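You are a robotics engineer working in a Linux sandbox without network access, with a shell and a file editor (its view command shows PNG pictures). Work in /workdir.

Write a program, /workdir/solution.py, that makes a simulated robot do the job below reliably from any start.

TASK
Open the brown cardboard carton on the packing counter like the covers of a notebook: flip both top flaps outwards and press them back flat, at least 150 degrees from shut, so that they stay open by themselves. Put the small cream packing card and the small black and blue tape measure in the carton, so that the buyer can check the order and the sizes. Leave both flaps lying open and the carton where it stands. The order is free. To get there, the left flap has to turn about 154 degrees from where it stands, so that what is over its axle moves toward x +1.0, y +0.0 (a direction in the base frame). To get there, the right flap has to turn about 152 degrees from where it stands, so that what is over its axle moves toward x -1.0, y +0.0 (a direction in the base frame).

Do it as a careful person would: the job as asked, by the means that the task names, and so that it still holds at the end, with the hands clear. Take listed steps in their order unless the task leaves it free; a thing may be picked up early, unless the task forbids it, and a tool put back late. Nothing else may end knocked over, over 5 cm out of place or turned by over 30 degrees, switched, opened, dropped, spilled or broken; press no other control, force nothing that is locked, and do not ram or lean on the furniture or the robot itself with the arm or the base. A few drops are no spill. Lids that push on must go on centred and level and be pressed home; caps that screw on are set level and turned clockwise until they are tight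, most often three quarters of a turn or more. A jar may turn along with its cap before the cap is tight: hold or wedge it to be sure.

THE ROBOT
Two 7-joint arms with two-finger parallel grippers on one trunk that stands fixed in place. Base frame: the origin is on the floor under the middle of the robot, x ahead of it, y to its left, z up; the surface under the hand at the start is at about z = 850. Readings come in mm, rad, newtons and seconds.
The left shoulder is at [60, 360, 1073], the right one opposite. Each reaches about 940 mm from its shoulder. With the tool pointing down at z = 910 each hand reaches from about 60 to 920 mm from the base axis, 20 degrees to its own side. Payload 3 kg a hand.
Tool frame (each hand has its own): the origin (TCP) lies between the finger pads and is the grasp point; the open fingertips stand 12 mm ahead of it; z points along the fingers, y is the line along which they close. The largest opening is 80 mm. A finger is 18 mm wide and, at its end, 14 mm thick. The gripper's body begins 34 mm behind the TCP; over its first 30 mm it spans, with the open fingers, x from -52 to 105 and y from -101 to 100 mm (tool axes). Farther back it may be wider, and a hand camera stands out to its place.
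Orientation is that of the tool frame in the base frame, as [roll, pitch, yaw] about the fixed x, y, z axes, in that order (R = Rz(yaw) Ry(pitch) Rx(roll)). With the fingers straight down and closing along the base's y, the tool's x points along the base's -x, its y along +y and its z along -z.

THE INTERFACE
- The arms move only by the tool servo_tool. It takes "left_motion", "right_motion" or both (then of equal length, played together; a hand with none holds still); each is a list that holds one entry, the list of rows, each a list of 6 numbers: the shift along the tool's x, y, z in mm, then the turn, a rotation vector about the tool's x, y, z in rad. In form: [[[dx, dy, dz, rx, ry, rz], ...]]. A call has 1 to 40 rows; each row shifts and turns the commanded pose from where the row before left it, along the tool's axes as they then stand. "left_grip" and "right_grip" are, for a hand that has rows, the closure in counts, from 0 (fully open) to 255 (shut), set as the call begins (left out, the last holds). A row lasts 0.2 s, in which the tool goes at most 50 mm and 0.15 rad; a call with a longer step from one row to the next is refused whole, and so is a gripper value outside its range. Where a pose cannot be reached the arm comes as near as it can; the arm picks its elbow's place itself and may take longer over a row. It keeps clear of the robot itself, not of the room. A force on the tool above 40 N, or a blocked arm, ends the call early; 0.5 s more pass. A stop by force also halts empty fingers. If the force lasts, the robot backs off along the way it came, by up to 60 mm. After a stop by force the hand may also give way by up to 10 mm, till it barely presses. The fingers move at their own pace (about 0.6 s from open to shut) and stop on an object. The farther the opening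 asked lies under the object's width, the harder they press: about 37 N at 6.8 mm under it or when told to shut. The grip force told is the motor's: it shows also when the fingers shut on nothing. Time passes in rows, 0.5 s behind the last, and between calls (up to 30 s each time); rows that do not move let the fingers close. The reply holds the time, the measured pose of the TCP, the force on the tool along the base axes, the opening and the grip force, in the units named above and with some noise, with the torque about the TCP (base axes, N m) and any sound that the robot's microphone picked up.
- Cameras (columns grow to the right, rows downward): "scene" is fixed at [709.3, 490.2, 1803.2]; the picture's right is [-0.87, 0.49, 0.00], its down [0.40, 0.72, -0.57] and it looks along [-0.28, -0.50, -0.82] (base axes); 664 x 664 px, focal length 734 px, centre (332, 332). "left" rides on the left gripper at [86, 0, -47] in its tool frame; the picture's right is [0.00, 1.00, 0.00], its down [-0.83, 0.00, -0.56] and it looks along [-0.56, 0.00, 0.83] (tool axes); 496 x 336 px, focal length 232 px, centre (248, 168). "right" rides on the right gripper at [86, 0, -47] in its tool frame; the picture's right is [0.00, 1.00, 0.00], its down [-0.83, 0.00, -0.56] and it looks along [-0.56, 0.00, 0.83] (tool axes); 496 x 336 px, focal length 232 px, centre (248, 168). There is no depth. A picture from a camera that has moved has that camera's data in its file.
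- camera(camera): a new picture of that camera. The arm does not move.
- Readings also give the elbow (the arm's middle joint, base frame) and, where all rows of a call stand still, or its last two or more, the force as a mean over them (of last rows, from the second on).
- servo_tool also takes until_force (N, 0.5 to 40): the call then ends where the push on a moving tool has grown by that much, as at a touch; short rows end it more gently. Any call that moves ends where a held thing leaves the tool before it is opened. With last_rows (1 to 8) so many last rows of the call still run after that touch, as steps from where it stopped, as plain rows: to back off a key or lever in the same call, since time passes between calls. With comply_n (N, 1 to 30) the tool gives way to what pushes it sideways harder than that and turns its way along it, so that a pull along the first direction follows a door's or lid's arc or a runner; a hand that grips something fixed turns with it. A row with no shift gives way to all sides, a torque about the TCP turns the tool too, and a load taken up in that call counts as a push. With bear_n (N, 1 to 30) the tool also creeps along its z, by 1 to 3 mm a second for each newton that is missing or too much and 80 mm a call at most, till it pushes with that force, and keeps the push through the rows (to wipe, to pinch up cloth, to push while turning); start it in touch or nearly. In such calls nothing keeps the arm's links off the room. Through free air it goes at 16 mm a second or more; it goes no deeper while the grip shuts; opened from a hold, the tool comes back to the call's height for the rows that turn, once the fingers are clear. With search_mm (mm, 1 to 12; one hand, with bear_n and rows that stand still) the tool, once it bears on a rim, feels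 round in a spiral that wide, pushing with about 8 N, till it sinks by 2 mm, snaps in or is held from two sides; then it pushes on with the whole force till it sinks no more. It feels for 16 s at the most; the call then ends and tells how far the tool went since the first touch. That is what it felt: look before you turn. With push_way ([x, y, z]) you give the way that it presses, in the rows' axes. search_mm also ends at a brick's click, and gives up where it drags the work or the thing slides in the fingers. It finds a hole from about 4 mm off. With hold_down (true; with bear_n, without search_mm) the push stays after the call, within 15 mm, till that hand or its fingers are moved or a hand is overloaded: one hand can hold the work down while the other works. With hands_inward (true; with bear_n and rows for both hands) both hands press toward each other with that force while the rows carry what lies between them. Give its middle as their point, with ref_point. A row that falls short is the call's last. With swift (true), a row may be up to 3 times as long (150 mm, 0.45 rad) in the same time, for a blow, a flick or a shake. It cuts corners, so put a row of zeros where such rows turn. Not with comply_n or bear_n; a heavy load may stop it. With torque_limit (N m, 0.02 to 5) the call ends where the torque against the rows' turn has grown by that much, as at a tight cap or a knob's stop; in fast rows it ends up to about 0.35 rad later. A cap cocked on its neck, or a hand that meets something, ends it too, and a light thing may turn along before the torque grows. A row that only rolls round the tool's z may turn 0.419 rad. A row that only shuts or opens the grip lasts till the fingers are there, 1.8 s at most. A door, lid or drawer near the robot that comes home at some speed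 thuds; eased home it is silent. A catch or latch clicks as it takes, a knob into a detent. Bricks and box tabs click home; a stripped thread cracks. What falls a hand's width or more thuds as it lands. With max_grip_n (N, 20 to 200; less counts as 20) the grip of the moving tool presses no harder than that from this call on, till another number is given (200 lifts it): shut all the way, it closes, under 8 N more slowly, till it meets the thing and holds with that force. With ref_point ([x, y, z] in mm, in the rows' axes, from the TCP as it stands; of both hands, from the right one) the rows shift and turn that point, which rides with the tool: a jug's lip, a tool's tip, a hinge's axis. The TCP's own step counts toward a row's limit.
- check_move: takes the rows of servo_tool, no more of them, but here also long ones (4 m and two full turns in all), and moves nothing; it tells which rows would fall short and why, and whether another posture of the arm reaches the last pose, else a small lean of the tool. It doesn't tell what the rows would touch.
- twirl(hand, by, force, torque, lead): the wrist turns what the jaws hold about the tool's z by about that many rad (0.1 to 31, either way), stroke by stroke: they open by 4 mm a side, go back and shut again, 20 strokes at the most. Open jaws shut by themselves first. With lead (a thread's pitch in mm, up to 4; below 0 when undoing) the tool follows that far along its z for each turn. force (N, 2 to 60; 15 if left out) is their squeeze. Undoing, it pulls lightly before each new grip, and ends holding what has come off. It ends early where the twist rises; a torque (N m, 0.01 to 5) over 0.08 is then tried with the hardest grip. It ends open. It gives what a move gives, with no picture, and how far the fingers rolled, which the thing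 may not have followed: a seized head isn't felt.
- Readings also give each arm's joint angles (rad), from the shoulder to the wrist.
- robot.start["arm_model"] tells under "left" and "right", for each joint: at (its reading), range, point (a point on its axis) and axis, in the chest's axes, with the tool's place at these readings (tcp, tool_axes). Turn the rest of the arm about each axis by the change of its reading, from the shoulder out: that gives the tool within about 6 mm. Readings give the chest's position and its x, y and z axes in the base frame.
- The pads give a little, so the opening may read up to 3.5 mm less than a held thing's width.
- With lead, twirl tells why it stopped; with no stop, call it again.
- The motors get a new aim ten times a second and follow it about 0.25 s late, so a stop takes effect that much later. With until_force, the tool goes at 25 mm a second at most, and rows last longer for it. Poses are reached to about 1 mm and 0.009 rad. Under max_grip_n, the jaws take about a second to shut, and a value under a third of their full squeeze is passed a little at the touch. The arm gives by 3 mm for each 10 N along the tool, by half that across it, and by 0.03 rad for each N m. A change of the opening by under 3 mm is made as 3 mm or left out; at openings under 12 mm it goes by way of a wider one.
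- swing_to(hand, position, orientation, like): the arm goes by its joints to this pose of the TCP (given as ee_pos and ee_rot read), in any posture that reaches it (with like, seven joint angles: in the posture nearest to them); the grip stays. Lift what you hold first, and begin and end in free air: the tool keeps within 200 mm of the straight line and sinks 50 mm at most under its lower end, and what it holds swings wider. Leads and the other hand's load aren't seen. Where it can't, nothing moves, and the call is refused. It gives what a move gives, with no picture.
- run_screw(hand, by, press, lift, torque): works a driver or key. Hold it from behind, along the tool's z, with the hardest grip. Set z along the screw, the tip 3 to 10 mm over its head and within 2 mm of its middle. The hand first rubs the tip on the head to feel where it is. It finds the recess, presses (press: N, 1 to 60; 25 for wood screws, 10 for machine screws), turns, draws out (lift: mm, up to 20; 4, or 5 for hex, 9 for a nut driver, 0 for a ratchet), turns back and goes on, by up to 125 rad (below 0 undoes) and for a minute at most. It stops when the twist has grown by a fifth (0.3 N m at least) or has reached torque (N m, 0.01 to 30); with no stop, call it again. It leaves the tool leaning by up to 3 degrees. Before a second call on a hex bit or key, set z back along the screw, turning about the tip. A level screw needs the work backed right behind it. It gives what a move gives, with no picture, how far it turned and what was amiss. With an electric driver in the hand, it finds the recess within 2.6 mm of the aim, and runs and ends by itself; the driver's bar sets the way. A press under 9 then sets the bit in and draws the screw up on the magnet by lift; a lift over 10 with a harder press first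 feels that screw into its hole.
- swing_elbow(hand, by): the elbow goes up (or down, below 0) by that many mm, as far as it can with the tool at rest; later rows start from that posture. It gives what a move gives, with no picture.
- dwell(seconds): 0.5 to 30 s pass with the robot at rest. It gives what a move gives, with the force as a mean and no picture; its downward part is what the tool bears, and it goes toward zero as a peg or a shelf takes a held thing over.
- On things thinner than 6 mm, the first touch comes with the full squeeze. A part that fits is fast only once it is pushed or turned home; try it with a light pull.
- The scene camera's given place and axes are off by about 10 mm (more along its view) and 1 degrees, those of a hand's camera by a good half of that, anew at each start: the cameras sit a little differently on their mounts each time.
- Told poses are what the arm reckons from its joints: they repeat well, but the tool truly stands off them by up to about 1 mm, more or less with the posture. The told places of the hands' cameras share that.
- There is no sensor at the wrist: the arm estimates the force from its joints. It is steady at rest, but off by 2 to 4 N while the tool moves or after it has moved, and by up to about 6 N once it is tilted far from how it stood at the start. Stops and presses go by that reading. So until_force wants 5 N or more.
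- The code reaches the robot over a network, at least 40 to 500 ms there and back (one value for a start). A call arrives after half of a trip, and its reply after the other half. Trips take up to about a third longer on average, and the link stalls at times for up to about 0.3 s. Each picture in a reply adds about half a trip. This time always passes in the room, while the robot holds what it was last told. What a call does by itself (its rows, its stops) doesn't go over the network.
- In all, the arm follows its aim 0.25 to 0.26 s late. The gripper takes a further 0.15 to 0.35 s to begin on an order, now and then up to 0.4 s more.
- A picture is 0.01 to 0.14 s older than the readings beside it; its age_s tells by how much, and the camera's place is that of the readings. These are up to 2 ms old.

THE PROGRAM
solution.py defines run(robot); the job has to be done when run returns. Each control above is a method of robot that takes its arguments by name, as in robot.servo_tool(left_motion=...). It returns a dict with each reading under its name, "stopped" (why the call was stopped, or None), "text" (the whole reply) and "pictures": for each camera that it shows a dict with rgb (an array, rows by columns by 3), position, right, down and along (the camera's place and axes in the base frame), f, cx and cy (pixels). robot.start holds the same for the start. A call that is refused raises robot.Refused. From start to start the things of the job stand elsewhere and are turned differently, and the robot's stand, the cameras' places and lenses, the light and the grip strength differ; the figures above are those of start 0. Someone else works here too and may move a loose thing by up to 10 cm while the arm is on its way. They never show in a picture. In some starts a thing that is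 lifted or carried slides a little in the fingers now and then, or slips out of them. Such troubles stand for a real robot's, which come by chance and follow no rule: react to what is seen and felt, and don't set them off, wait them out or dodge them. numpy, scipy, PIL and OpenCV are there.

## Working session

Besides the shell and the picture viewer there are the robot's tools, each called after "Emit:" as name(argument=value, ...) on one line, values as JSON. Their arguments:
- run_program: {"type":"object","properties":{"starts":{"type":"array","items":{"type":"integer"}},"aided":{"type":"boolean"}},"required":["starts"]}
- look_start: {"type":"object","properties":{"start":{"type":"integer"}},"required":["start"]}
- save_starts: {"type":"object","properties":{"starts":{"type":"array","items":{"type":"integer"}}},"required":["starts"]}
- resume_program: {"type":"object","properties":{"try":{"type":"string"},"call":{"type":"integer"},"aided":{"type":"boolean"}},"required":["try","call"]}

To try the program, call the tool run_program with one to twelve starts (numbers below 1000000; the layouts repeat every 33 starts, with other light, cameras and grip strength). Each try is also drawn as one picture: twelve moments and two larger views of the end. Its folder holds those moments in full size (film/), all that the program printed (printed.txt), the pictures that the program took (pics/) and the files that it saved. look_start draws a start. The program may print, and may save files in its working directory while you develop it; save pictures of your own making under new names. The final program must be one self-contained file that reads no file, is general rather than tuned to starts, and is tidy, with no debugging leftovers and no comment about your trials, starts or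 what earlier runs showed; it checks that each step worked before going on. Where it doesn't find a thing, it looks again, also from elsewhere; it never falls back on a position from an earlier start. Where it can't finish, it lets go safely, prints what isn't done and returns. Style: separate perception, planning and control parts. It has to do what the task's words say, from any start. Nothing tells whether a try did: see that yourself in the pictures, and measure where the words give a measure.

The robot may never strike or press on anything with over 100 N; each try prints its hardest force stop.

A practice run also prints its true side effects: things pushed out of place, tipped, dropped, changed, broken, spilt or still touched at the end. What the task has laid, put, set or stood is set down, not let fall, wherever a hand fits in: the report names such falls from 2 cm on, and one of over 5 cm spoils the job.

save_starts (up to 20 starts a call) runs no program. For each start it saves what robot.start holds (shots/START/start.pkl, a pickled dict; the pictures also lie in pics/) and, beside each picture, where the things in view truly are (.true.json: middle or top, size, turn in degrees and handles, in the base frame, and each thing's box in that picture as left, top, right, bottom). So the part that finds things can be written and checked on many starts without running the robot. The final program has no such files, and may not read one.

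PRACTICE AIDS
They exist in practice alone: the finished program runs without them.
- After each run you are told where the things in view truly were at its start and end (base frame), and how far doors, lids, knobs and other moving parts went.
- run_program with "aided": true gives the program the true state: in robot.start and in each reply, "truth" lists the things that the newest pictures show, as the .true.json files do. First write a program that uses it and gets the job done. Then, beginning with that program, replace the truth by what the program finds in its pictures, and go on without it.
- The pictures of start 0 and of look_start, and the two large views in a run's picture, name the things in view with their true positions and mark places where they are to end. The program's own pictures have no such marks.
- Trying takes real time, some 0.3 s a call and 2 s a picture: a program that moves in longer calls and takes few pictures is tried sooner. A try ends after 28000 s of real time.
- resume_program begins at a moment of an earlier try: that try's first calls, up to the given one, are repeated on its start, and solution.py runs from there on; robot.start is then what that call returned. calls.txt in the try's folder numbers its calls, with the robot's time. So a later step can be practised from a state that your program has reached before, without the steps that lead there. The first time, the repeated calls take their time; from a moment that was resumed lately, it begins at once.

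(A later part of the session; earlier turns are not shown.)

```bash
cd /workdir; cat dev/src/30_control.py dev/src/40_job.py
```

```text
# ======================================================================================
# Control
# ======================================================================================

FAST, SLOW, GENTLE = 40.0, 15.0, 5.0    # mm a row
GUARD = 12.0                            # N; a push that ends a move near things


def rows_along(path, step, angle):
    poses = path[:1] + in_steps(path, step, angle)
    return [[float(value) for value in (*a.local(b.position), *a.turn_to(b))] for a, b in zip(poses, poses[1:])]


def grip_counts(opening):
    return int(round(255 * (1 - opening / WIDE)))


class Arms:
    """The two arms and their cameras."""

    def __init__(self, robot):
        self.robot, self.state = robot, robot.start
        self.lenses = {hand: Lens() for hand in HANDS}
        chest = np.array(robot.start["chest position"])
        self.shoulders = {hand: chest + robot.start["arm_model"][hand]["point"][0] for hand in HANDS}

    def pose(self, hand):
        return Pose(np.array(self.state[hand + "_ee_pos"], float),
                    Rotation.from_euler("xyz", self.state[hand + "_ee_rot"]).as_matrix())

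    def opening(self, hand):
        return float(self.state[hand + "_gripper_width"])

    def wound_up(self, hand):
        """Whether the shoulder's joints have turned against each other, which takes the first one near its end."""
        return abs(self.state[hand + "_joint angles"][2]) > 0.6

    def view(self, hand, reply):
        return View(reply["pictures"][hand], hand, self.opening(hand), self.lenses[hand])

    def look(self, hand):
        return self.view(hand, self.robot.camera(camera=hand))

    def can_follow(self, hand, path):
        rows = rows_along([self.pose(hand)] + path, 1000.0, 2.0)
        try:
            return "would fall short" not in self.robot.check_move(**{hand + "_motion": [rows]})["text"]
        except self.robot.Refused:
            return False

    def servo(self, **arguments):
        """One call of the servo; gives why it was stopped, or None."""
        try:
            self.state = self.robot.servo_tool(**arguments)
        except self.robot.Refused as refusal:
            raise Setback(f"a move was refused: {refusal}") from refusal
        if "left the tool" in (self.state["stopped"] or ""):
            raise Lost("it has slipped out of the fingers")
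        return self.state["stopped"]

    def feel(self, hand, path, step, opening=None, **options):
        """Follow a path as far as the tool gets; gives why it was stopped, or None."""
        rows = rows_along([self.pose(hand)] + path, step, 0.13)
        if opening is not None:
            options[hand + "_grip"] = grip_counts(opening)
        for first in range(0, len(rows), 40):
            stopped = self.servo(**{hand + "_motion": [rows[first:first + 40]]}, **options)
            if stopped:
                return stopped
        return None

    def move(self, hand, path, step=FAST, opening=None, **options):
        stopped = self.feel(hand, path, step, opening, **options)
        if stopped or self.pose(hand).distance(path[-1]) > 15:
            raise Setback(stopped or f"the {hand} hand fell short")

    def move_both(self, goals):
        """Take both hands, with shut fingers, straight to poses in free air, as near as they get."""
        rows = {hand: rows_along([self.pose(hand), goal], FAST, 0.13)[:40] for hand, goal in goals.items()}
        count = max(len(part) for part in rows.values())
        self.servo(**{hand + "_motion": [part + [[0.0] * 6] * (count - len(part))] for hand, part in rows.items()},
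                   **{hand + "_grip": grip_counts(SHUT) for hand in goals})

    def swing(self, hand, goal):
        """Go by the joints, into a posture like the one at the start, but with the last joint amid its range."""
        model, orientation = self.robot.start["arm_model"][hand], Rotation.from_matrix(goal.axes).as_euler("xyz")
        like = [float(angle) for angle in (*model["at"][:-1], np.mean(model["range"][-1]))]
        try:
            self.state = self.robot.swing_to(hand=hand, position=goal.position.tolist(),
                                             orientation=orientation.tolist(), like=like)
        except self.robot.Refused as refusal:
            raise Setback(f"a swing was refused: {refusal}") from refusal

    def grip(self, hand, opening):
        self.servo(**{hand + "_motion": [[[0.0] * 6] * 3], hand + "_grip": grip_counts(opening)})

    def drag(self, hand, start, path, force):
        """From `start`, just above a surface: press down on it, and keep pressing along a path."""
        push = {"bear_n": force, "push_way": (-UP @ start.axes).tolist()}
        stopped = self.servo(**{hand + "_motion": [[[0.0] * 6] * 6]}, **push)
        sunk = (self.pose(hand).position - start.position) * UP
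        if stopped or abs(sunk[2]) > 12:
            raise Setback(stopped or "the fingers did not bear on the card")
        self.move(hand, [pose.shifted(sunk) for pose in path], 8.0, **push)

    def set_down(self, hand, goal):
        """Lower what the hand holds till it touches, which is expected at `goal`, a little below."""
        for _ in range(4):
            before = self.pose(hand).position[2]
            self.feel(hand, [goal.shifted(-6 * UP)], 2.0, until_force=6)
            height = self.pose(hand).position[2]
            if height < goal.position[2] + 2 or height > before - 1.5:
                return


# ======================================================================================
# The job
# ======================================================================================

TRIES = 4           # of a step, before the other steps get their turn; it gets as many again after them
STOW = "stow the tape measure in an end of the carton"
SEARCHES = 12       # rounds of pictures, in all, for things that have got out of sight


class Job:
    def __init__(self, robot):
        self.arms, self.scene, self.tries = Arms(robot), None, Counter()
        self.doubted = []           # places where a look from close by has missed a thing
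        self.chosen, self.failed = [], []   # plans: the newest of this step, and those that ended in a setback
        self.tape_set_down = False

    def do(self):
        self.survey()
        while steps := [step for step in self.steps_left() if self.tries[step[0]] < 2 * TRIES]:
            name, action = min(steps, key=lambda step: self.tries[step[0]] // TRIES)
            self.tries[name] += 1
            self.chosen = []
            try:
                action()
            except Setback as setback:
                print(f"{name}: {setback}")
                self.failed += self.chosen
            self.stand_back()
            self.take_stock()
            if "carton" in self.scene.unseen:
                raise Setback("the carton is not in sight")

    def steps_left(self):
        """What is still to do, in the order to do it: names and actions."""
        scene, carton = self.scene, self.scene.carton
        tape_out = not (scene.stowed("tape") or scene.packed("tape") and self.tape_set_down)
        sides = [side for side in (1, -1) if carton.angle(side) < FLAP_OPEN]
        first = [side for side in sides if carton.angle(side) > deg(30)]
        if sides and not first:
            first = list(flaps_before_tape(scene, sides)) if tape_out and scene.known("tape") else sides[:1]
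        steps = [(f"open the {'far' if side > 0 else 'near'} flap", partial(self.open_flap, side))
                 for side in first + [side for side in sides if side not in first]]
        if tape_out:
            steps.insert(len(first), ("put the tape measure in", self.put_tape))
        elif scene.tape.level == SHIRTS and scene.tape.upright and not sides and self.tries[STOW] < 3:
            steps.append((STOW, partial(self.put_tape, to_stow=True)))
        if bottle_hinders(scene):
            steps.insert(0, ("stand the bottle aside", self.shift_bottle))
        if not scene.packed("card"):
            on_flap = scene.known("card") and scene.card.level == SHIRTS
            steps.append(("wipe the card in", self.wipe_card) if on_flap else ("put the card in", self.put_card))
        return steps

    # ---- Looking

    def views_from(self, stations):
        views = []
        for goals in stations:
            with suppress(Setback):
                self.arms.move_both(goals)
            views += [self.arms.look(hand) for hand in goals]
        return views

    def survey(self):
        views = [self.arms.view(hand, self.arms.state) for hand in HANDS] + self.views_from([first_poses()])
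        for number in range(3):
            patches = brown_patches(views)
            middle = np.mean([self.arms.pose(hand).position for hand in HANDS], axis=0) + 150 * AHEAD
            views = views[:4] + self.views_from(survey_poses(*(patches[0] if patches else middle)[:2], number))
            self.arms.lenses = calibrate(views)
            counter, carton = find_counter(views), find_carton(views)
            if counter and carton:
                scene = self.scene = Scene(*counter, carton, self.arms.shoulders, {"tape", "card", "bottle"})
                self.recognise(views, sorted(scene.unseen))
                self.search()
                scene.unseen.discard("bottle")
                scene.clutter = columns_under(foreign(find_clutter(views, *counter), scene))
                scene.marks = foreign(find_marks([view.without(carton.hulls()) for view in views], *counter), scene)
                scene.bottle_goal = bottle_goal(scene)
                return
        raise Setback("the carton and the counter were not found")

    def recognise(self, views, names):
        scene = self.scene
        for name in names:
            if not scene.stowed(name) and (thing := FINDERS[name](views, scene, getattr(scene, name))):
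                setattr(scene, name, thing)
                scene.unseen.discard(name)

    def search(self):
        """Look from other places, as long as a thing is unseen."""
        scene = self.scene
        for _ in range(3):
            if scene.unseen and self.tries["search"] < SEARCHES:
                self.tries["search"] += 1
                names, number = [name for name in FINDERS if name in scene.unseen], self.tries["search"] % 3
                guesses = [thing.middle for name in names if (thing := getattr(scene, name))]
                stations = [spot_pose(guess, scene.carton.y, number) for guess in guesses]
                self.recognise(self.views_from(stations + survey_poses(scene.carton.x, scene.carton.y, number)), names)

    def take_stock(self):
        self.scene.unseen.add("carton")
        self.recognise([self.arms.look(hand) for hand in HANDS], FINDERS)
        self.search()

    def see(self, hand, name, tolerance=np.inf):
        """What this hand's camera shows of a thing, which has to be within a tolerance of its known place.

        From close by it may be hidden. So where it is missed, but then seen again from afar, that holds.
        """
        known = getattr(self.scene, name)
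        seen = FINDERS[name]([self.arms.look(hand)], self.scene, known)
        if seen and np.linalg.norm(seen.middle - known.middle) < tolerance:
            return seen
        if any(np.linalg.norm(place - known.middle) < SAME_PLACE for place in self.doubted):
            return known
        self.doubted.append(known.middle)
        self.scene.unseen.add(name)
        raise Setback(f"the {name} is not where it was")

    # ---- Getting about

    def choose(self, plans, load=None):
        """The best of these plans that the arm can follow, and the way to its start."""
        arms = self.arms
        for plan in ranked(self.scene, plans, {hand: arms.pose(hand) for hand in HANDS}, self.failed)[:30]:
            opening = plan.opening if load is None else arms.opening(plan.hand)
            for route in routes(self.scene, arms.pose(plan.hand), plan.start, opening, load):
                if arms.can_follow(plan.hand, route + plan.path[1:]):
                    self.chosen = [plan]
                    return plan, route
        raise Setback("there is no room for the hand, or no arm reaches")

    def approach(self, name, plans):
        """Go to the start of the best plan and look from there, till what is seen leaves the plan as it is."""
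        if name in self.scene.unseen:
            raise Setback(f"the {name} is not in sight")
        plan, route = self.choose(plans())
        for _ in range(4):
            hand = plan.hand
            self.arms.move(hand, route, opening=plan.opening)
            setattr(self.scene, name, self.see(hand, name))
            plan, route = self.choose(plan for plan in plans() if plan.hand == hand)
            if self.arms.pose(hand).distance(plan.start) < 25:
                break
        self.arms.move(hand, route, SLOW, plan.opening)
        return plan

    def carry(self, plans, load):
        """Take a load to above the best of these places that the arm does get to; gives that plan."""
        plans = list(plans)
        for _ in range(3):
            place, route = self.choose(plans, load)
            try:
                self.arms.move(place.hand, route, 30.0)
                return place
            except Lost:
                raise
            except Setback as setback:
                print(f"carry: {setback}")
                plans = [plan for plan in plans if plan.start.distance(place.start) > 60]
        raise Setback("no place in the carton was reached")

    def stand_back(self):
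        """Take both hands up and aside, to where they watch the carton."""
        for hand, goal in watch_poses(self.scene.carton.x, self.scene.carton.y).items():
            for _ in range(3):
                try:
                    if self.arms.pose(hand).distance(goal) > 40:
                        self.withdraw(hand, goal)
                    elif self.arms.wound_up(hand):
                        self.arms.swing(hand, goal)
                except Setback as setback:
                    print(f"stand back: {setback}")
            if self.arms.opening(hand) > 5:
                self.arms.grip(hand, SHUT)

    def withdraw(self, hand, goal):
        """Back out from among the things, and go to a pose; by the joints, if the arm can follow no way there."""
        arms, pose = self.arms, self.arms.pose(hand)
        if pose.position[2] < HINGE + 60:
            clear = pose.shifted(-20 * pose.axes[:, 2])
            arms.feel(hand, [clear, clear.shifted(60 * UP)], SLOW)
        for route in routes(self.scene, arms.pose(hand), goal, arms.opening(hand)):
            if arms.can_follow(hand, route):
                arms.move(hand, route)
                return
        arms.feel(hand, [aloft(arms.pose(hand), arms.shoulders[hand])], FAST)
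        if arms.pose(hand).position[2] > HINGE + 80:
            arms.swing(hand, goal)

    @contextmanager
    def gripping(self, pick, load):
        """Shut the fingers; if what follows goes wrong, set their load down where it was taken from."""
        arms, hand, origin = self.arms, pick.hand, self.arms.pose(pick.hand)
        try:
            arms.grip(hand, SHUT)
            yield
        except Lost:
            raise
        except Setback:
            if arms.pose(hand).distance(origin) > 6:
                here, above = arms.pose(hand), origin.shifted(2 * SLIDE * UP)
                ways = routes(self.scene, here, above, arms.opening(hand), load)
                arms.move(hand, next(ways, arch(here, above, HINGE + 150, False)), 30.0)
                arms.move(hand, [origin.shifted(SLIDE * UP)], SLOW)
                arms.set_down(hand, origin)
            arms.grip(hand, pick.opening)
            raise

    # ---- The steps

    def shift_bottle(self):
        plan = self.approach("bottle", partial(bottle_moves, self.scene))
        arms, hand = self.arms, plan.hand
        _, grasp, over, (down,), away = plan.legs
        arms.move(hand, grasp, SLOW, until_force=GUARD)
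        self.see(hand, "bottle", SAME_PLACE)
        self.scene.guess("bottle", plan.goal)
        try:
            arms.grip(hand, SHUT)
            if arms.opening(hand) < CAP_RADIUS:
                raise Lost("the bottle is not in the fingers")
            arms.move(hand, over, 3.0)
            arms.set_down(hand, down)
        finally:
            arms.grip(hand, WIDE)
        arms.move(hand, away, SLOW)
        self.recognise([arms.look(hand)], ["bottle"])

    def open_flap(self, side):
        try:
            plan = self.approach("carton", partial(flap_plans, self.scene, side))
        except Setback:
            self.tape_set_down = False      # if it waits on the shirts, it may be in the way there
            raise
        _, near, dip, hook, swing, flat, away = plan.legs
        arms, hand = self.arms, plan.hand
        arms.move(hand, near)
        arms.move(hand, dip, GENTLE, until_force=GUARD)
        arms.move(hand, hook, GENTLE)
        arms.move(hand, swing, 18.0)
        arms.move(hand, flat, GENTLE)
        self.scene.guess("carton", self.scene.carton.with_angle(side, FLAP_FLAT))
        arms.move(hand, away)

    def put_tape(self, to_stow=False):
        scene, arms = self.scene, self.arms
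        if max(scene.carton.angle(-1), scene.carton.angle(1)) < deg(120):
            raise Setback("the carton is shut")
        pick = self.approach("tape", partial(tape_picks, scene, to_stow))
        hand, grasp = pick.hand, pick.legs[1][0]
        arms.move(hand, [grasp], SLOW, until_force=GUARD)
        self.see(hand, "tape", SAME_PLACE)
        scene.unseen.add("tape")
        places = [*tape_slots(scene, pick, end_costs(scene)), *tape_rests(scene, pick, corner_costs(scene))]
        load = grasp.local(np.concatenate([scene.tape.hull(), scene.tape.hull() - SLIDE * UP]))
        with self.gripping(pick, load):
            self.check_tape(hand)
            arms.move(hand, [grasp.shifted(12 * UP), pick.start], SLOW)
            place = self.carry(places, load)
            _, lower, (down,), away = place.legs
            scene.guess("tape", place.goal)
            arms.move(hand, lower, GENTLE, until_force=GUARD)
            self.check_tape(hand)
            arms.set_down(hand, down)
            self.check_tape(hand)
        arms.grip(hand, pick.opening)
        self.tape_set_down = True
        arms.move(hand, away, SLOW)
        self.recognise([arms.look(hand)], ["tape"])

    def check_tape(self, hand):
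        if self.arms.opening(hand) < TAPE_THICKNESS - 10:
            raise Lost("the tape measure is not in the fingers")

    def put_card(self):
        scene, arms = self.scene, self.arms
        if min(scene.carton.angle(-1), scene.carton.angle(1)) < deg(120):
            raise Setback("the carton is not open")
        pick = self.slide_card()
        hand, (card, skew) = pick.hand, pick.goal
        _, under, lift, away = pick.legs
        scene.guess("card", card)
        arms.move(hand, under, 8.0, until_force=GUARD)
        arms.move(hand, lift, GENTLE)
        with self.gripping(pick, scooped_card(skew)):
            arms.move(hand, away[:1], SLOW)
            if card_near([arms.look(hand)], scene, card):
                raise Setback("the card still lies on the counter")
            arms.move(hand, away[1:], 25.0)
            for _ in range(3):
                held = self.inspect_card(hand, skew)
                place = self.carry(card_places(scene, hand, held, np.sign(skew)), held)
                if not arms.feel(hand, place.legs[1], SLOW, until_force=GUARD):
                    break
                arms.move(hand, place.legs[0], SLOW)
        scene.guess("card", place.goal)
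        arms.grip(hand, AJAR)
        arms.move(hand, place.legs[2], SLOW)
        self.recognise([arms.look(hand)], ["card"])

    def inspect_card(self, hand, skew):
        """Show the card, which may have slid in the fingers, to the other hand; gives its corners in the tool frame."""
        arms, other, scooped = self.arms, OTHER[hand], scooped_card(skew)
        self.carry(card_shows(self.scene, hand, skew), scooped)
        view, = self.views_from([{other: watch_pose_on(other, self.scene.carton, arms.pose(hand).position)}])
        held = find_held_card(view, arms.pose(hand))
        return scooped if held is None else held

    def wipe_card(self):
        wipe = self.approach("card", partial(card_wipes, self.scene))
        arms, hand = self.arms, wipe.hand
        _, (touch,), slide, away = wipe.legs
        arms.move(hand, [touch.shifted(15 * UP)], 25.0)
        arms.move(hand, [touch], GENTLE)
        self.scene.guess("card", wipe.goal)
        arms.drag(hand, touch, slide, 6.0)
        arms.move(hand, away, 25.0)

    def slide_card(self):
        """Slide the card till it overhangs the counter's edge; gives the plan to scoop it up, begun."""
        scene, arms = self.scene, self.arms
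        if not scene.known("card"):
            raise Setback("the card is not in sight")
        station, _ = self.choose(card_stations(scene))
        hand, goal = station.hand, station.goal[0]
        for _ in range(8):
            card = scene.card
            if -3 < card.x - goal.x < 4 and abs(card.y - goal.y) < 10 and abs(card.yaw) < deg(5):
                pick, route = self.choose(card_scoops(scene, card, [hand]))
                arms.move(hand, route, opening=WIDE)
                self.see(hand, "card", SAME_PLACE)
                return pick
            stroke = self.approach("card", partial(card_strokes, scene, goal, hand))
            _, (touch,), slide, away = stroke.legs
            arms.move(hand, [touch.shifted(15 * UP)], 25.0)
            arms.move(hand, [touch], GENTLE)
            self.see(hand, "card", SAME_PLACE)
            scene.guess("card", stroke.goal)
            arms.drag(hand, touch, slide, 7.0)
            arms.move(hand, [slide[-1].shifted(6 * UP)] + away, 25.0)
            self.recognise([arms.look(hand)], ["card"])
            if not scene.known("card"):
                break
        raise Setback("the card did not come to the edge")


def run(robot):
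    job = Job(robot)
    try:
        job.do()
    except Setback as setback:
        print(f"Stopped: {setback}")
    left = [name for name, _ in job.steps_left()] if job.scene else ["all of the job"]
    print("Not done: " + ", ".join(left) if left else "Done.")
```

```bash
cd /workdir; ls runs | tail -5; ls runs/075* | head -30; cat dev/debug.py; cat dev/scan.py
```

```text
075_start289
075_start292
075_start293
075_start295
075_start353
runs/075_start264:
calls.txt
film
film.png
log.txt
pics
printed.txt
rec.pkl
solution.py

runs/075_start270:
calls.txt
film
film.png
log.txt
pics
printed.txt
rec.pkl
solution.py

runs/075_start273:
calls.txt
film
film.png
log.txt
pics
printed.txt
rec.pkl
solution.py



# ---- dev only
import time as _time, os as _os
np.set_printoptions(precision=1, suppress=True, linewidth=200)
_LOG=open('log.txt','w'); _TR={}; _N=Counter()
def _log(*a): print(*a,file=_LOG,flush=True)
class _Robot:
    def __init__(s,r): s.r=r; s.start=r.start; s.Refused=r.Refused; s.note(r.start); s.t=0
    def note(s,rep):
        t=rep.get('truth')
        if t:
            for x in (t.get('things',t) if isinstance(t,dict) else t): _TR[x['name']]=x
    def __getattr__(s,name):
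        def call(**k):
            _N['all']+=1; rep=getattr(s.r,name)(**k); s.note(rep); _N[name]+=1
            if name=='check_move':
                if 'fall short' in rep['text']: _log('      check',rep['text'].split('(',1)[-1][:90].replace('\n',' '))
            elif name!='camera':
                hs=[h for h in HANDS if h+'_motion' in k or k.get('hand')==h]
                if len(hs)==1:
                    h=hs[0]; _log('      #%d %5.1f %s'%(_N['all'],rep['time'],h[0]),len(k.get(h+'_motion',[[]])[0]),np.array(rep[h+'_ee_pos']),'F',rep[h+'_ft_force'],'w',rep[h+'_gripper_width'],'q',np.array(rep[h+'_joint angles']),'ez',rep[h+'_elbow'][2],(rep['stopped'] or '')[:110],*[x for x in rep if 'sound' in x and rep[x]])
            return rep
        return call
def _T(k):
    r=[t for n,t in _TR.items() if k in n]; return r[0] if r else None
import pickle as _pk, dataclasses as _dc
_REC=[]
_view=Arms.view
def _v(self,hand,reply):
    v=_view(self,hand,reply); v.tag=(_N['camera'],hand,self.opening(hand)); v.arms=self; return v
Arms.view=_v
def _plain(x):
    if _dc.is_dataclass(x): return (type(x).__name__,{f.name:_plain(getattr(x,f.name)) for f in _dc.fields(x)})
    return x
def _rec(name,views,a,r):
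    _REC.append(dict(fn=name,views=[v.tag+tuple(v.arms.lenses[v.hand]) for v in views],args=[_plain(x) for x in a],res=_plain(r),truth=copy.deepcopy(_TR)))
def _wrap(name):
    f=globals()[name]
    def g(views,*a):
        t0=_time.time(); r=f(views,*a); s=''; _rec(name,views,a,r)
        if r and name=='find_carton':
            s=np.array([r.x,r.y,*np.degrees([r.yaw,r.plus_angle,r.minus_angle])]); t=_T('carton')
            if t: s=f"{s} err {np.array([r.x-t['centre'][0],r.y-t['centre'][1],np.degrees(folded(r.yaw-deg(t['yaw'])))])} true {_T('left flap')['now']} {_T('right flap')['now']}"
        elif r and name=='find_bottle':
            t=_T('water bottle'); s=f"{r.middle[:2]} true {t and (t['centre'],t['tilt'])}"
        elif r:
            t=_T('packing card' if name=='find_card' else 'tape measure'); s=f"{r.middle} {np.degrees(r.yaw):.0f} {getattr(r,'upright','')}"
            if t: s+=f" err {np.array([*(r.middle-t['centre']),np.degrees(folded(r.yaw-deg(t['yaw']+90*(name=='find_card'))))])}"
        _log('   ','[%d]'%(len(_REC)-1),name,len(views),str(s) or None,'%.1fs'%(_time.time()-t0)); return r
    globals()[name]=g
for _n in ('find_carton','find_card','find_tape','find_bottle'): _wrap(_n)
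FINDERS.update(tape=find_tape,card=find_card,carton=find_carton,bottle=find_bottle)
_fh=find_held_card
def find_held_card(view,pose):
    r=_fh(view,pose); held=scooped_card(1); k=_T('packing card')
    _REC.append(dict(fn='find_held_card',views=[view.tag+tuple(view.arms.lenses[view.hand])],args=[tuple(pose),held],res=r,truth=copy.deepcopy(_TR)))
    f=lambda h:(pose.placed(h).mean(0),np.round(pose.placed(h)[:,2].min(),1))
    _log('    [%d] held'%(len(_REC)-1),'seen',*(f(r) if r is not None else [None]),'true',k and (k['centre'],k['foot_top_z'][0])); return r
_choose=Job.choose
def _c(self,plans,load=None):
    t0=_time.time(); p,r=_choose(self,plans,load); _log('    plan',p.hand,p.start.position,'z',np.round(p.start.axes[:,2],2).tolist(),'cost %.0f room %.0f open %.0f'%(p.cost,p.room,p.opening),'%.1fs'%(_time.time()-t0)); return p,r
Job.choose=_c
for _n in ('open_flap','put_tape','put_card','wipe_card','take_stock','shift_bottle'):
    def _mk(n,f):
        def g(self,*a,**k):
            _log(n,*a)
            try: return f(self,*a,**k)
            except Setback as e: _log('  SETBACK',e); raise
        return g
    setattr(Job,_n,_mk(_n,getattr(Job,_n)))
_grip=Arms.grip
def _g(self,hand,opening):
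    def show(tag):
        rep=self.robot.r.camera(camera='scene'); self.robot.note(rep); _N['camera']+=1; k=_T('packing card'); _log('    card',tag,k['centre'],k['tilt'],k['foot_top_z'])
    card=opening==AJAR and _TR and self.opening(hand)<5
    if card: show('before')
    _grip(self,hand,opening)
    if card: show('after')
Arms.grip=_g
_mv=Arms.move
def _m(self,hand,path,step=FAST,*a,**k):
    if _TR and len(path)==1 and step==SLOW and 8<self.opening(hand)<16:
        for p in path:
            _mv(self,hand,[p],step,*a,**k); rep=self.robot.r.camera(camera='scene'); self.robot.note(rep); _N['camera']+=1; c=_T('packing card'); _log('    card out',c['centre'],c['tilt'],c['foot_top_z'])
    else: _mv(self,hand,path,step,*a,**k)
Arms.move=_m
_run=run
def run(robot):
    t0=_time.time()
    try: _run(_Robot(robot))
    finally: _pk.dump(_REC,open('rec.pkl','wb'))
    _log('END',dict(_N),'%.0fs'%(_time.time()-t0))
import sys,re,glob,numpy as np
for d in sorted(sum((glob.glob(f'/workdir/runs/{p}*') for p in sys.argv[1:]),[])):
    try: L=open(d+'/log.txt').read().split('\n')
    except OSError: continue
    step='';out=[];cur=None
    for l in L:
        if l and not l.startswith(' '):
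            w=l.split(); step={'open_flap':'F','put_tape':'T','put_card':'C','wipe_card':'W','shift_bottle':'B'}.get(w[0])
            if step: cur=dict(n=step+(w[1] if step=='F' else ''),h='',chk=0,q1=0,q3=0,t=0,sb='',sw=0,room=99,cost=0); out.append(cur)
        if cur is None: continue
        m=re.match(r'\s+plan (\w).*cost (-?\d+) room (-?\d+)',l)
        if m: cur['h']=m[1]; cur['room']=min(cur['room'],int(m[3])); cur['cost']=max(cur['cost'],int(m[2]))
        if l.strip().startswith('check'): cur['chk']+=1
        if 'SETBACK' in l: cur['sb']='!'+l.split('SETBACK')[1].strip()[:28]
        m=re.match(r'\s+#\d+\s+[\d.]+ ([lr]) (\d+) .* q \[(.*?)\] ez',l)
        if m:
            q=np.array(m[3].split(),float); cur['q1']=max(cur['q1'],abs(q[0])); cur['t']=max(cur['t'],abs(q[6]+.785)); cur['sw']+=m[2]=='0'
    s=int(d.split('start')[1])
    print(d.split('/')[-1],'L%d'%(s%33),' | '.join(f"{c['n']}{c['h']} c{c['cost']} r{c['room']}"+(f" chk{c['chk']}" if c['chk'] else '')+(f" q1={c['q1']}" if c['q1']>1.9 else '')+(f" tw={c['t']:.1f}" if c['t']>2.5 else '')+(f" sw{c['sw']}" if c['sw'] else '')+c['sb'] for c in out))
```

```bash
cd /workdir; cut -c1-200 runs/075_start279/log.txt | sed -n 1,140p; cat runs/075_start279/printed.txt
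```

```text
    [0] find_carton 12 [469.5 -49.3   0.1   9.7  12.2] 0.5s
    [1] find_bottle 12 [747.9  50.9] true None 0.3s
    [2] find_card 12 [ 360.4 -469.5  850.5] -0  1.3s
    [3] find_tape 12 [401.1 194.9 883.5] 60 True 5.5s
open_flap 1
    plan left [ 452.8  -49.4 1081.6] z [0.5, 0.0, -0.87] cost 33 room 40 open 0 9.2s
      #17  35.2 l 22 [ 453.2  -49.4 1082. ] F [-2.6, -2.1, 1.5] w 0.0 q [ 0.7 -0.1  0.2  2.2 -0.6  0.7 -1.9] ez 1395.0 
    [4] find_carton 1 [470.5 -50.7   0.1   9.7  12.2] 0.1s
    plan left [ 453.8  -50.8 1081.6] z [0.5, 0.0, -0.87] cost 33 room 40 open 0 1.0s
      #20  36.6 l 1 [ 453.7  -50.4 1081.9] F [-1.2, -1.4, 2.0] w 0.0 q [ 0.7 -0.1  0.2  2.2 -0.6  0.7 -1.9] ez 1394.0 
      #21  37.8 l 3 [456.  -51.3 993.7] F [-0.7, -0.2, 1.1] w 0.0 q [ 0.7  0.1  0.2  2.2 -0.5  0.6 -1.9] ez 1381.1 
      #22  39.8 l 7 [454.6 -50.5 959.3] F [-0.1, -0.6, 1.0] w 0.0 q [ 0.7  0.1  0.2  2.3 -0.5  0.6 -1.9] ez 1375.1 
      #23  41.2 l 4 [469.7 -50.9 959.3] F [-2.2, -1.0, 1.7] w 0.0 q [ 0.7  0.2  0.2  2.2 -0.5  0.6 -1.9] ez 1372.1 
      #24  45.8 l 20 [642.7 -50.8 984.4] F [-2.6, -1.2, 1.9] w 0.0 q [ 0.7  0.4 -0.   1.9 -1.2  0.4 -1.5] ez 1328.0 
      #25  47.0 l 3 [648.5 -50.2 971.7] F [-3.4, -1.0, 1.1] w 0.0 q [ 0.7  0.5 -0.1  1.9 -1.2  0.4 -1.5] ez 1321.2 
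      #26  48.3 l 3 [ 650.   -50.9 1062.1] F [-1.6, -3.0, 0.8] w 0.0 q [ 0.6  0.3  0.   1.8 -1.   0.5 -1.7] ez 1346.9 
      #28  53.5 l 22 [ 385.8  247.2 1292.3] F [1.0, -2.6, 0.0] w 0.0 q [ 0.5 -0.6 -0.1  2.1  0.   1.7 -0.6] ez 1379.9 
take_stock
    [5] find_carton 2 [473.5 -50.1   0.1 165.6   1.2] 0.1s
    [6] find_tape 2 [401.1 194.9 883.5] 60 True 0.6s
    [7] find_card 2 [ 361.1 -470.   850.5] 0  0.0s
    [8] find_bottle 2 [748.7  47.2] true None 0.0s
put_tape
    plan right [408.9 208.4 981.4] z [-0.1, -0.18, -0.98] cost 359 room 6 open 54 3.9s
      #32  64.5 r 22 [408.5 207.7 980.3] F [-1.0, -1.3, 0.3] w 54.0 q [ 0.8  0.6  0.3  1.4 -0.2  1.3  0.1] ez 1289.0 
    [9] find_tape 1 [400.8 196.5 883.5] 61 True 0.2s
    plan right [413.4 218.8 966.5] z [-0.17, -0.3, -0.94] cost 344 room 7 open 54 2.0s
      #35  67.1 r 2 [413.4 218.8 968. ] F [-0.8, -1.1, 0.8] w 54.0 q [ 0.8  0.8  0.3  1.2 -0.2  1.6  0.1] ez 1244.0 
    [10] find_tape 1 [400.5 196.3 883.5] 60 True 0.2s
    plan right [413.2 218.6 966.5] z [-0.17, -0.3, -0.94] cost 344 room 7 open 54 2.4s
      #38  69.7 r 1 [413.5 218.7 965.3] F [0.1, -1.1, 0.6] w 54.0 q [ 0.8  0.8  0.3  1.2 -0.2  1.6  0.1] ez 1240.9 
      #39  73.3 r 5 [399.8 196.7 895.9] F [-0.1, -0.7, 1.8] w 54.0 q [ 0.8  0.7  0.3  1.4 -0.2  1.4  0.1] ez 1251.1 
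    [11] find_tape 1 [401.  196.2 883.5] 60 True 0.1s
      #41  75.6 r 3 [399.5 196.  896.4] F [0.1, 0.0, 0.9] w 31.8 q [ 0.8  0.7  0.3  1.4 -0.2  1.4  0.1] ez 1252.0 
      #42  77.4 r 6 [413.9 219.1 965.3] F [-0.3, -2.3, -3.0] w 31.8 q [ 0.8  0.8  0.3  1.1 -0.2  1.6  0.1] ez 1240.1 
      check row 1: the arm would meet the other arm; short by 113.0 mm and 0.0 rad; another posture of
      check row 1: the arm would meet the other arm; short by 113.0 mm and 0.0 rad; another posture of
      check row 1: the arm would meet the other arm; short by 113.0 mm and 0.0 rad; another posture of
      check row 1: the arm would meet the other arm; short by 113.0 mm and 0.0 rad; another posture of
      check row 1: the arm would meet the other arm; short by 113.0 mm and 0.0 rad; another posture of
      check row 1: the arm would meet the other arm; short by 113.0 mm and 0.0 rad; another posture of
      check row 1: the arm would meet the other arm; short by 113.0 mm and 0.0 rad; another posture of
      check row 1: the arm would meet the other arm; short by 113.0 mm and 0.0 rad; another posture of
      check row 1: the arm would meet the other arm; short by 113.0 mm and 0.0 rad; another posture of
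      check row 1: the arm would meet the other arm; short by 113.0 mm and 0.0 rad; another posture of
      check row 1: the arm would meet the other arm; short by 113.0 mm and 0.0 rad; another posture of
      check row 1: the arm would meet the other arm; short by 113.0 mm and 0.0 rad; another posture of
      check row 1: the arm would meet the other arm; short by 113.0 mm and 0.0 rad; another posture of
      check row 1: the arm would meet the other arm; short by 113.0 mm and 0.0 rad; another posture of
      check row 1: the arm would meet the other arm; short by 113.0 mm and 0.0 rad; another posture of
      check row 1: the arm would meet the other arm; short by 113.0 mm and 0.0 rad; another posture of
      #59  80.6 r 1 [400.2 195.9 967.1] F [1.2, -0.6, -2.2] w 31.8 q [ 0.8  0.7  0.3  1.4 -0.2  1.5  0.1] ez 1273.0 
      #60  82.0 r 3 [399.3 198.1 930.8] F [-0.3, -1.7, -1.8] w 31.8 q [ 0.8  0.7  0.3  1.4 -0.2  1.4  0.1] ez 1261.9 
      #61  86.8 r 21 [400.4 195.8 896.4] F [0.2, -1.3, -1.6] w 31.8 q [ 0.8  0.7  0.3  1.4 -0.2  1.4  0.1] ez 1252.0 stopped in row 21 (right hand): the force on the tool changed by as much as was ask
      #62  88.4 r 3 [400.3 195.8 896.4] F [0.1, -1.2, 0.8] w 54.0 q [ 0.8  0.7  0.3  1.4 -0.2  1.4  0.1] ez 1252.0 
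  SETBACK there is no room for the hand, or no arm reaches
      #63  90.5 r 7 [403.7 201.8 975.6] F [0.4, -0.6, -0.2] w 54.0 q [ 0.8  0.7  0.3  1.3 -0.2  1.5  0.1] ez 1268.0 
      #65  94.8 r 18 [ 390.8 -345.4 1295.6] F [-0.1, -0.1, -0.3] w 54.0 q [ 0.3 -0.6 -0.2  2.1 -0.   1.8 -0.8] ez 1377.0 
      #66  96.4 r 3 [ 390.7 -345.3 1295.6] F [0.0, -0.1, -0.4] w 0.0 q [ 0.3 -0.6 -0.2  2.1 -0.   1.8 -0.8] ez 1377.0 
take_stock
    [12] find_carton 2 [473.7 -50.1   0.2 165.7   1. ] 0.1s
    [13] find_tape 2 [400.8 194.4 883.5] 63 True 0.5s
    [14] find_card 2 [ 360.9 -470.1  850.5] 1  0.0s
    [15] find_bottle 2 [749.5  45.8] true None 0.0s
put_tape
    plan left [412.4 217.3 966.5] z [-0.15, -0.31, -0.94] cost 359 room 9 open 54 3.5s
      #70 105.7 l 14 [411.9 217.6 966.4] F [-1.0, -1.8, -0.3] w 53.7 q [ 0.8 -0.4 -0.6  2.7  0.2  0.8 -1.9] ez 1394.2 
    [16] find_tape 1 [402.6 196.8 883.5] 61 True 0.0s
    plan left [415.1 219.2 966.5] z [-0.17, -0.3, -0.94] cost 361 room 8 open 54 1.9s
      #73 108.1 l 1 [415.2 219.2 966.6] F [-1.0, -2.7, -0.6] w 53.7 q [ 0.8 -0.3 -0.6  2.7  0.2  0.8 -2. ] ez 1394.1 
      #74 111.7 l 6 [403.  196.7 896. ] F [-1.1, -2.5, -1.3] w 53.7 q [ 0.9 -0.1 -0.6  2.7  0.5  0.6 -2.1] ez 1396.0 
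    [17] find_tape 1 [397.4 198.  883.5] 51 True 0.1s
      #76 113.9 l 3 [403.  196.7 896.1] F [-1.0, -2.6, -0.9] w 31.8 q [ 0.9 -0.1 -0.6  2.7  0.5  0.6 -2.1] ez 1396.0 
      #77 115.7 l 6 [414.8 219.  966.3] F [-0.5, -2.2, -1.9] w 31.8 q [ 0.8 -0.3 -0.6  2.7  0.2  0.8 -1.9] ez 1393.0 
    plan left [ 529.5   34.  1045. ] z [0.0, -0.34, -0.94] cost 319 room 25 open 54 0.3s
      #79 119.8 l 17 [ 530.1   34.1 1045.5] F [-1.1, -0.1, -0.8] w 31.8 q [ 0.8  0.  -0.3  2.2  0.4  0.8 -1.3] ez 1386.9 
      #80 122.2 l 8 [ 529.1   33.4 1008.6] F [0.5, -1.5, -2.2] w 31.8 q [ 0.8  0.1 -0.3  2.2  0.5  0.7 -1.3] ez 1382.0 
      #81 126.9 l 20 [529.1  34.4 974.3] F [-0.7, -2.7, -1.5] w 31.8 q [ 0.8  0.1 -0.3  2.2  0.6  0.7 -1.4] ez 1375.9 stopped in row 20 (left hand): the force on the tool changed by as much as was ask
      #82 128.5 l 3 [529.2  34.3 974.3] F [-1.0, -2.7, 0.6] w 54.0 q [ 0.8  0.1 -0.3  2.2  0.6  0.7 -1.4] ez 1375.9 
      #83 130.1 l 5 [ 528.7   58.  1040.2] F [0.3, -2.7, 1.4] w 54.0 q [ 0.8 -0.  -0.3  2.2  0.4  0.8 -1.3] ez 1390.2 
    [18] find_tape 1 [529.2  36.6 962.5] 90 True 0.0s
      #86 133.8 l 14 [ 390.1  245.7 1295.1] F [-0.7, -0.4, 0.7] w 54.0 q [ 0.6 -0.6 -0.2  2.  -0.   1.7 -0.5] ez 1381.1 
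      #87 135.4 l 3 [ 390.2  245.4 1294.9] F [-0.5, -0.5, 0.7] w 0.0 q [ 0.6 -0.6 -0.2  2.  -0.   1.7 -0.5] ez 1380.9 
take_stock
    [19] find_carton 2 [474.  -50.3   0.2 165.9   0.8] 0.1s
    [20] find_tape 2 [529.2  36.6 962.5] 90 True 0.5s
    [21] find_card 2 [ 360.6 -470.2  850.5] 1  0.1s
    [22] find_bottle 2 [749.4  46.3] true None 0.0s
open_flap -1
    plan right [ 492.4 -120.2 1066. ] z [-0.5, -0.0, -0.87] cost 56 room 23 open 0 0.8s
      #91 140.0 r 14 [ 492.5 -120.  1065.6] F [-0.2, -0.8, 0.5] w 0.0 q [0.3 0.1 0.1 1.9 0.2 1.6 0.4] ez 1372.8 
    [23] find_carton 1 [472.9 -49.8   0.  165.9   0.8] 0.1s
    plan right [ 491.2 -119.8 1066. ] z [-0.5, -0.0, -0.87] cost 56 room 23 open 0 0.4s
      #94 141.3 r 1 [ 490.8 -120.4 1066.4] F [-0.4, -0.3, 0.8] w 0.0 q [0.3 0.1 0.1 1.9 0.2 1.6 0.4] ez 1375.1 
      #95 142.5 r 3 [ 489.5 -119.6  979. ] F [0.2, -0.7, 0.1] w 0.0 q [0.3 0.1 0.1 2.1 0.2 1.2 0.4] ez 1376.0 
      #96 144.7 r 8 [ 490.6 -119.5  943.1] F [0.2, -1.1, 3.2] w 0.0 q [0.3 0.2 0.1 2.2 0.1 1.1 0.4] ez 1370.1 
      #97 145.9 r 3 [ 476.7 -119.7  943. ] F [4.6, -0.7, 2.3] w 0.0 q [0.3 0.1 0.1 2.2 0.2 1.1 0.4] ez 1373.7 
      #98 150.8 r 21 [ 298.1 -121.4  980.7] F [0.8, -1.8, 1.6] w 0.0 q [ 0.4 -0.1  0.2  2.4  0.4  1.5  0.4] ez 1395.0 
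      #99 151.8 r 2 [ 294.2 -119.6  972. ] F [0.7, -1.7, 2.0] w 0.0 q [ 0.4 -0.1  0.2  2.4  0.4  1.5  0.4] ez 1394.0 
      #100 153.0 r 3 [ 293.8 -119.5 1062.2] F [0.4, -1.7, -0.1] w 0.0 q [ 0.4 -0.2  0.2  2.3  0.4  1.7  0.4] ez 1399.0 
      #102 156.5 r 14 [ 389.3 -346.8 1294.6] F [-0.2, -0.3, -0.9] w 0.0 q [ 0.4 -0.6 -0.2  2.1 -0.1  1.8 -0.8] ez 1373.9 
take_stock
    [24] find_carton 2 [467.7 -49.9  -0.7 167.2 165.2] 0.1s
    [25] find_tape 2 [526.6  33.3 962.5] 90 True 0.1s
    [26] find_card 2 [ 361.1 -469.9  850.5] 1  0.0s
    [27] find_bottle 2 [749.3  46.7] true None 0.0s
put_tape
    plan left [ 542.2   33.4 1044.4] z [-0.21, -0.0, -0.98] cost 93 room 40 open 80 2.3s
      #106 162.5 l 14 [ 542.    33.3 1044.1] F [-1.1, -1.6, -0.5] w 79.5 q [0.6 0.2 0.  1.8 0.1 1.3 0.5] ez 1361.8 
    [28] find_tape 1 [525.4  31.  962.5] 90 True 0.0s
    plan left [ 541.    30.9 1044.4] z [-0.21, 0.0, -0.98] cost 93 room 40 open 80 2.6s
      #109 165.2 l 1 [ 539.9   31.3 1043.9] F [-0.8, -1.4, 0.8] w 79.5 q [0.6 0.2 0.  1.8 0.1 1.3 0.5] ez 1361.8 
      #110 168.8 l 5 [525.9  31.  971.1] F [-1.6, -1.8, 0.7] w 79.5 q [0.6 0.3 0.  1.9 0.1 1.1 0.5] ez 1355.0 
    [29] find_tape 1 [525.9  32.3 962.5] 90 True 0.0s
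      #112 171.4 l 3 [526.1  31.1 971.2] F [-1.9, -2.0, 0.8] w 69.9 q [0.6 0.3 0.  1.9 0.1 1.1 0.5] ez 1355.0 
      #113 173.2 l 6 [ 540.5   30.5 1044.1] F [-0.8, -3.0, -2.7] w 69.9 q [0.6 0.2 0.  1.8 0.1 1.3 0.5] ez 1361.9 
    plan left [ 469.6  108.1 1036. ] z [0.0, 0.21, -0.98] cost 30 room 10 open 80 0.2s
      #115 178.0 l 20 [ 469.4  109.1 1036.5] F [0.5, 0.3, 0.0] w 69.9 q [ 0.5 -0.1  0.1  2.3 -0.2  1.1 -0.9] ez 1395.1 
      #116 183.0 l 22 [469.8 112.5 934.7] F [-0.3, -0.5, -1.4] w 69.9 q [ 0.5  0.1  0.1  2.4 -0.2  0.9 -0.8] ez 1384.1 
      #117 187.7 l 21 [469.7 112.6 898.1] F [0.1, -0.5, -1.3] w 69.9 q [ 0.5  0.1  0.1  2.4 -0.3  0.8 -0.8] ez 1375.1 stopped in row 21 (left hand): the force on the tool changed by as much as was ask
      #118 189.1 l 3 [469.8 112.6 898.2] F [0.0, -0.5, 1.4] w 80.1 q [ 0.5  0.1  0.1  2.4 -0.3  0.8 -0.8] ez 1375.1 
      #119 191.7 l 10 [ 469.1  107.2 1036.6] F [-0.7, -0.8, 0.9] w 80.1 q [ 0.5 -0.1  0.1  2.3 -0.2  1.1 -0.9] ez 1396.1 
    [30] find_tape 1 [469.7 113.1 886.5] -1 True 0.0s
      #122 194.7 l 10 [ 383.9  245.9 1294.3] F [-0.8, -0.1, 1.4] w 80.1 q [ 0.4 -0.6 -0.   2.1  0.1  1.7 -0.6] ez 1381.0 
      #123 196.7 l 3 [ 384.4  245.6 1294. ] F [-0.6, 0.0, 0.6] w 0.0 q [ 0.4 -0.6 -0.   2.1  0.1  1.7 -0.6] ez 1382.1 
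take_stock
    [31] find_carton 2 [467.9 -49.9  -0.7 167.3 165.3] 0.1s
    [32] find_card 2 [ 361.3 -470.   850.5] 1  0.1s
    [33] find_bottle 2 [749.5  46.8] true None 0.0s
put_card
    plan right [ 213.6 -562.   939.4] z [0.63, 0.64, -0.44] cost 34 room 13 open 80 5.1s
    plan right [ 383.5 -469.6  969.4] z [-0.5, -0.01, -0.87] cost 0 room 23 open 80 0.6s
      #128 205.0 r 14 [ 383.5 -470.5  968.6] F [-0.4, -0.9, 0.6] w 80.1 q [ 0.1 -0.2 -0.3  2.5 -0.2  1.3 -0.2] ez 1398.0 
    [34] find_card 1 [ 360.5 -469.8  850.5] 0  0.0s
    plan right [ 382.7 -469.7  969.4] z [-0.5, -0.0, -0.87] cost 0 room 23 open 80 0.6s
      #131 206.3 r 1 [ 382.7 -469.   970.1] F [-0.5, -0.7, 0.1] w 80.1 q [ 0.1 -0.2 -0.3  2.5 -0.2  1.3 -0.1] ez 1398.0 
      #132 207.7 r 4 [ 382.4 -469.7  883.6] F [0.7, -0.9, 0.9] w 80.1 q [ 0.1  0.  -0.3  2.6 -0.1  1.1 -0.2] ez 1387.1 
      #133 208.9 r 3 [ 382.6 -469.7  869.8] F [0.0, -1.4, 1.0] w 80.1 q [ 0.1  0.1 -0.3  2.6 -0.1  1.  -0.2] ez 1384.1 
    [35] find_card 1 [ 360.7 -469.8  850.5] 0  0.0s
      #135 210.9 r 6 [ 382.6 -469.7  865.7] F [0.0, -2.0, 4.6] w 80.1 q [ 0.1  0.1 -0.3  2.6 -0.1  1.  -0.2] ez 1383.1 
put the tape measure in: there is no room for the hand, or no arm reaches
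Done.
```

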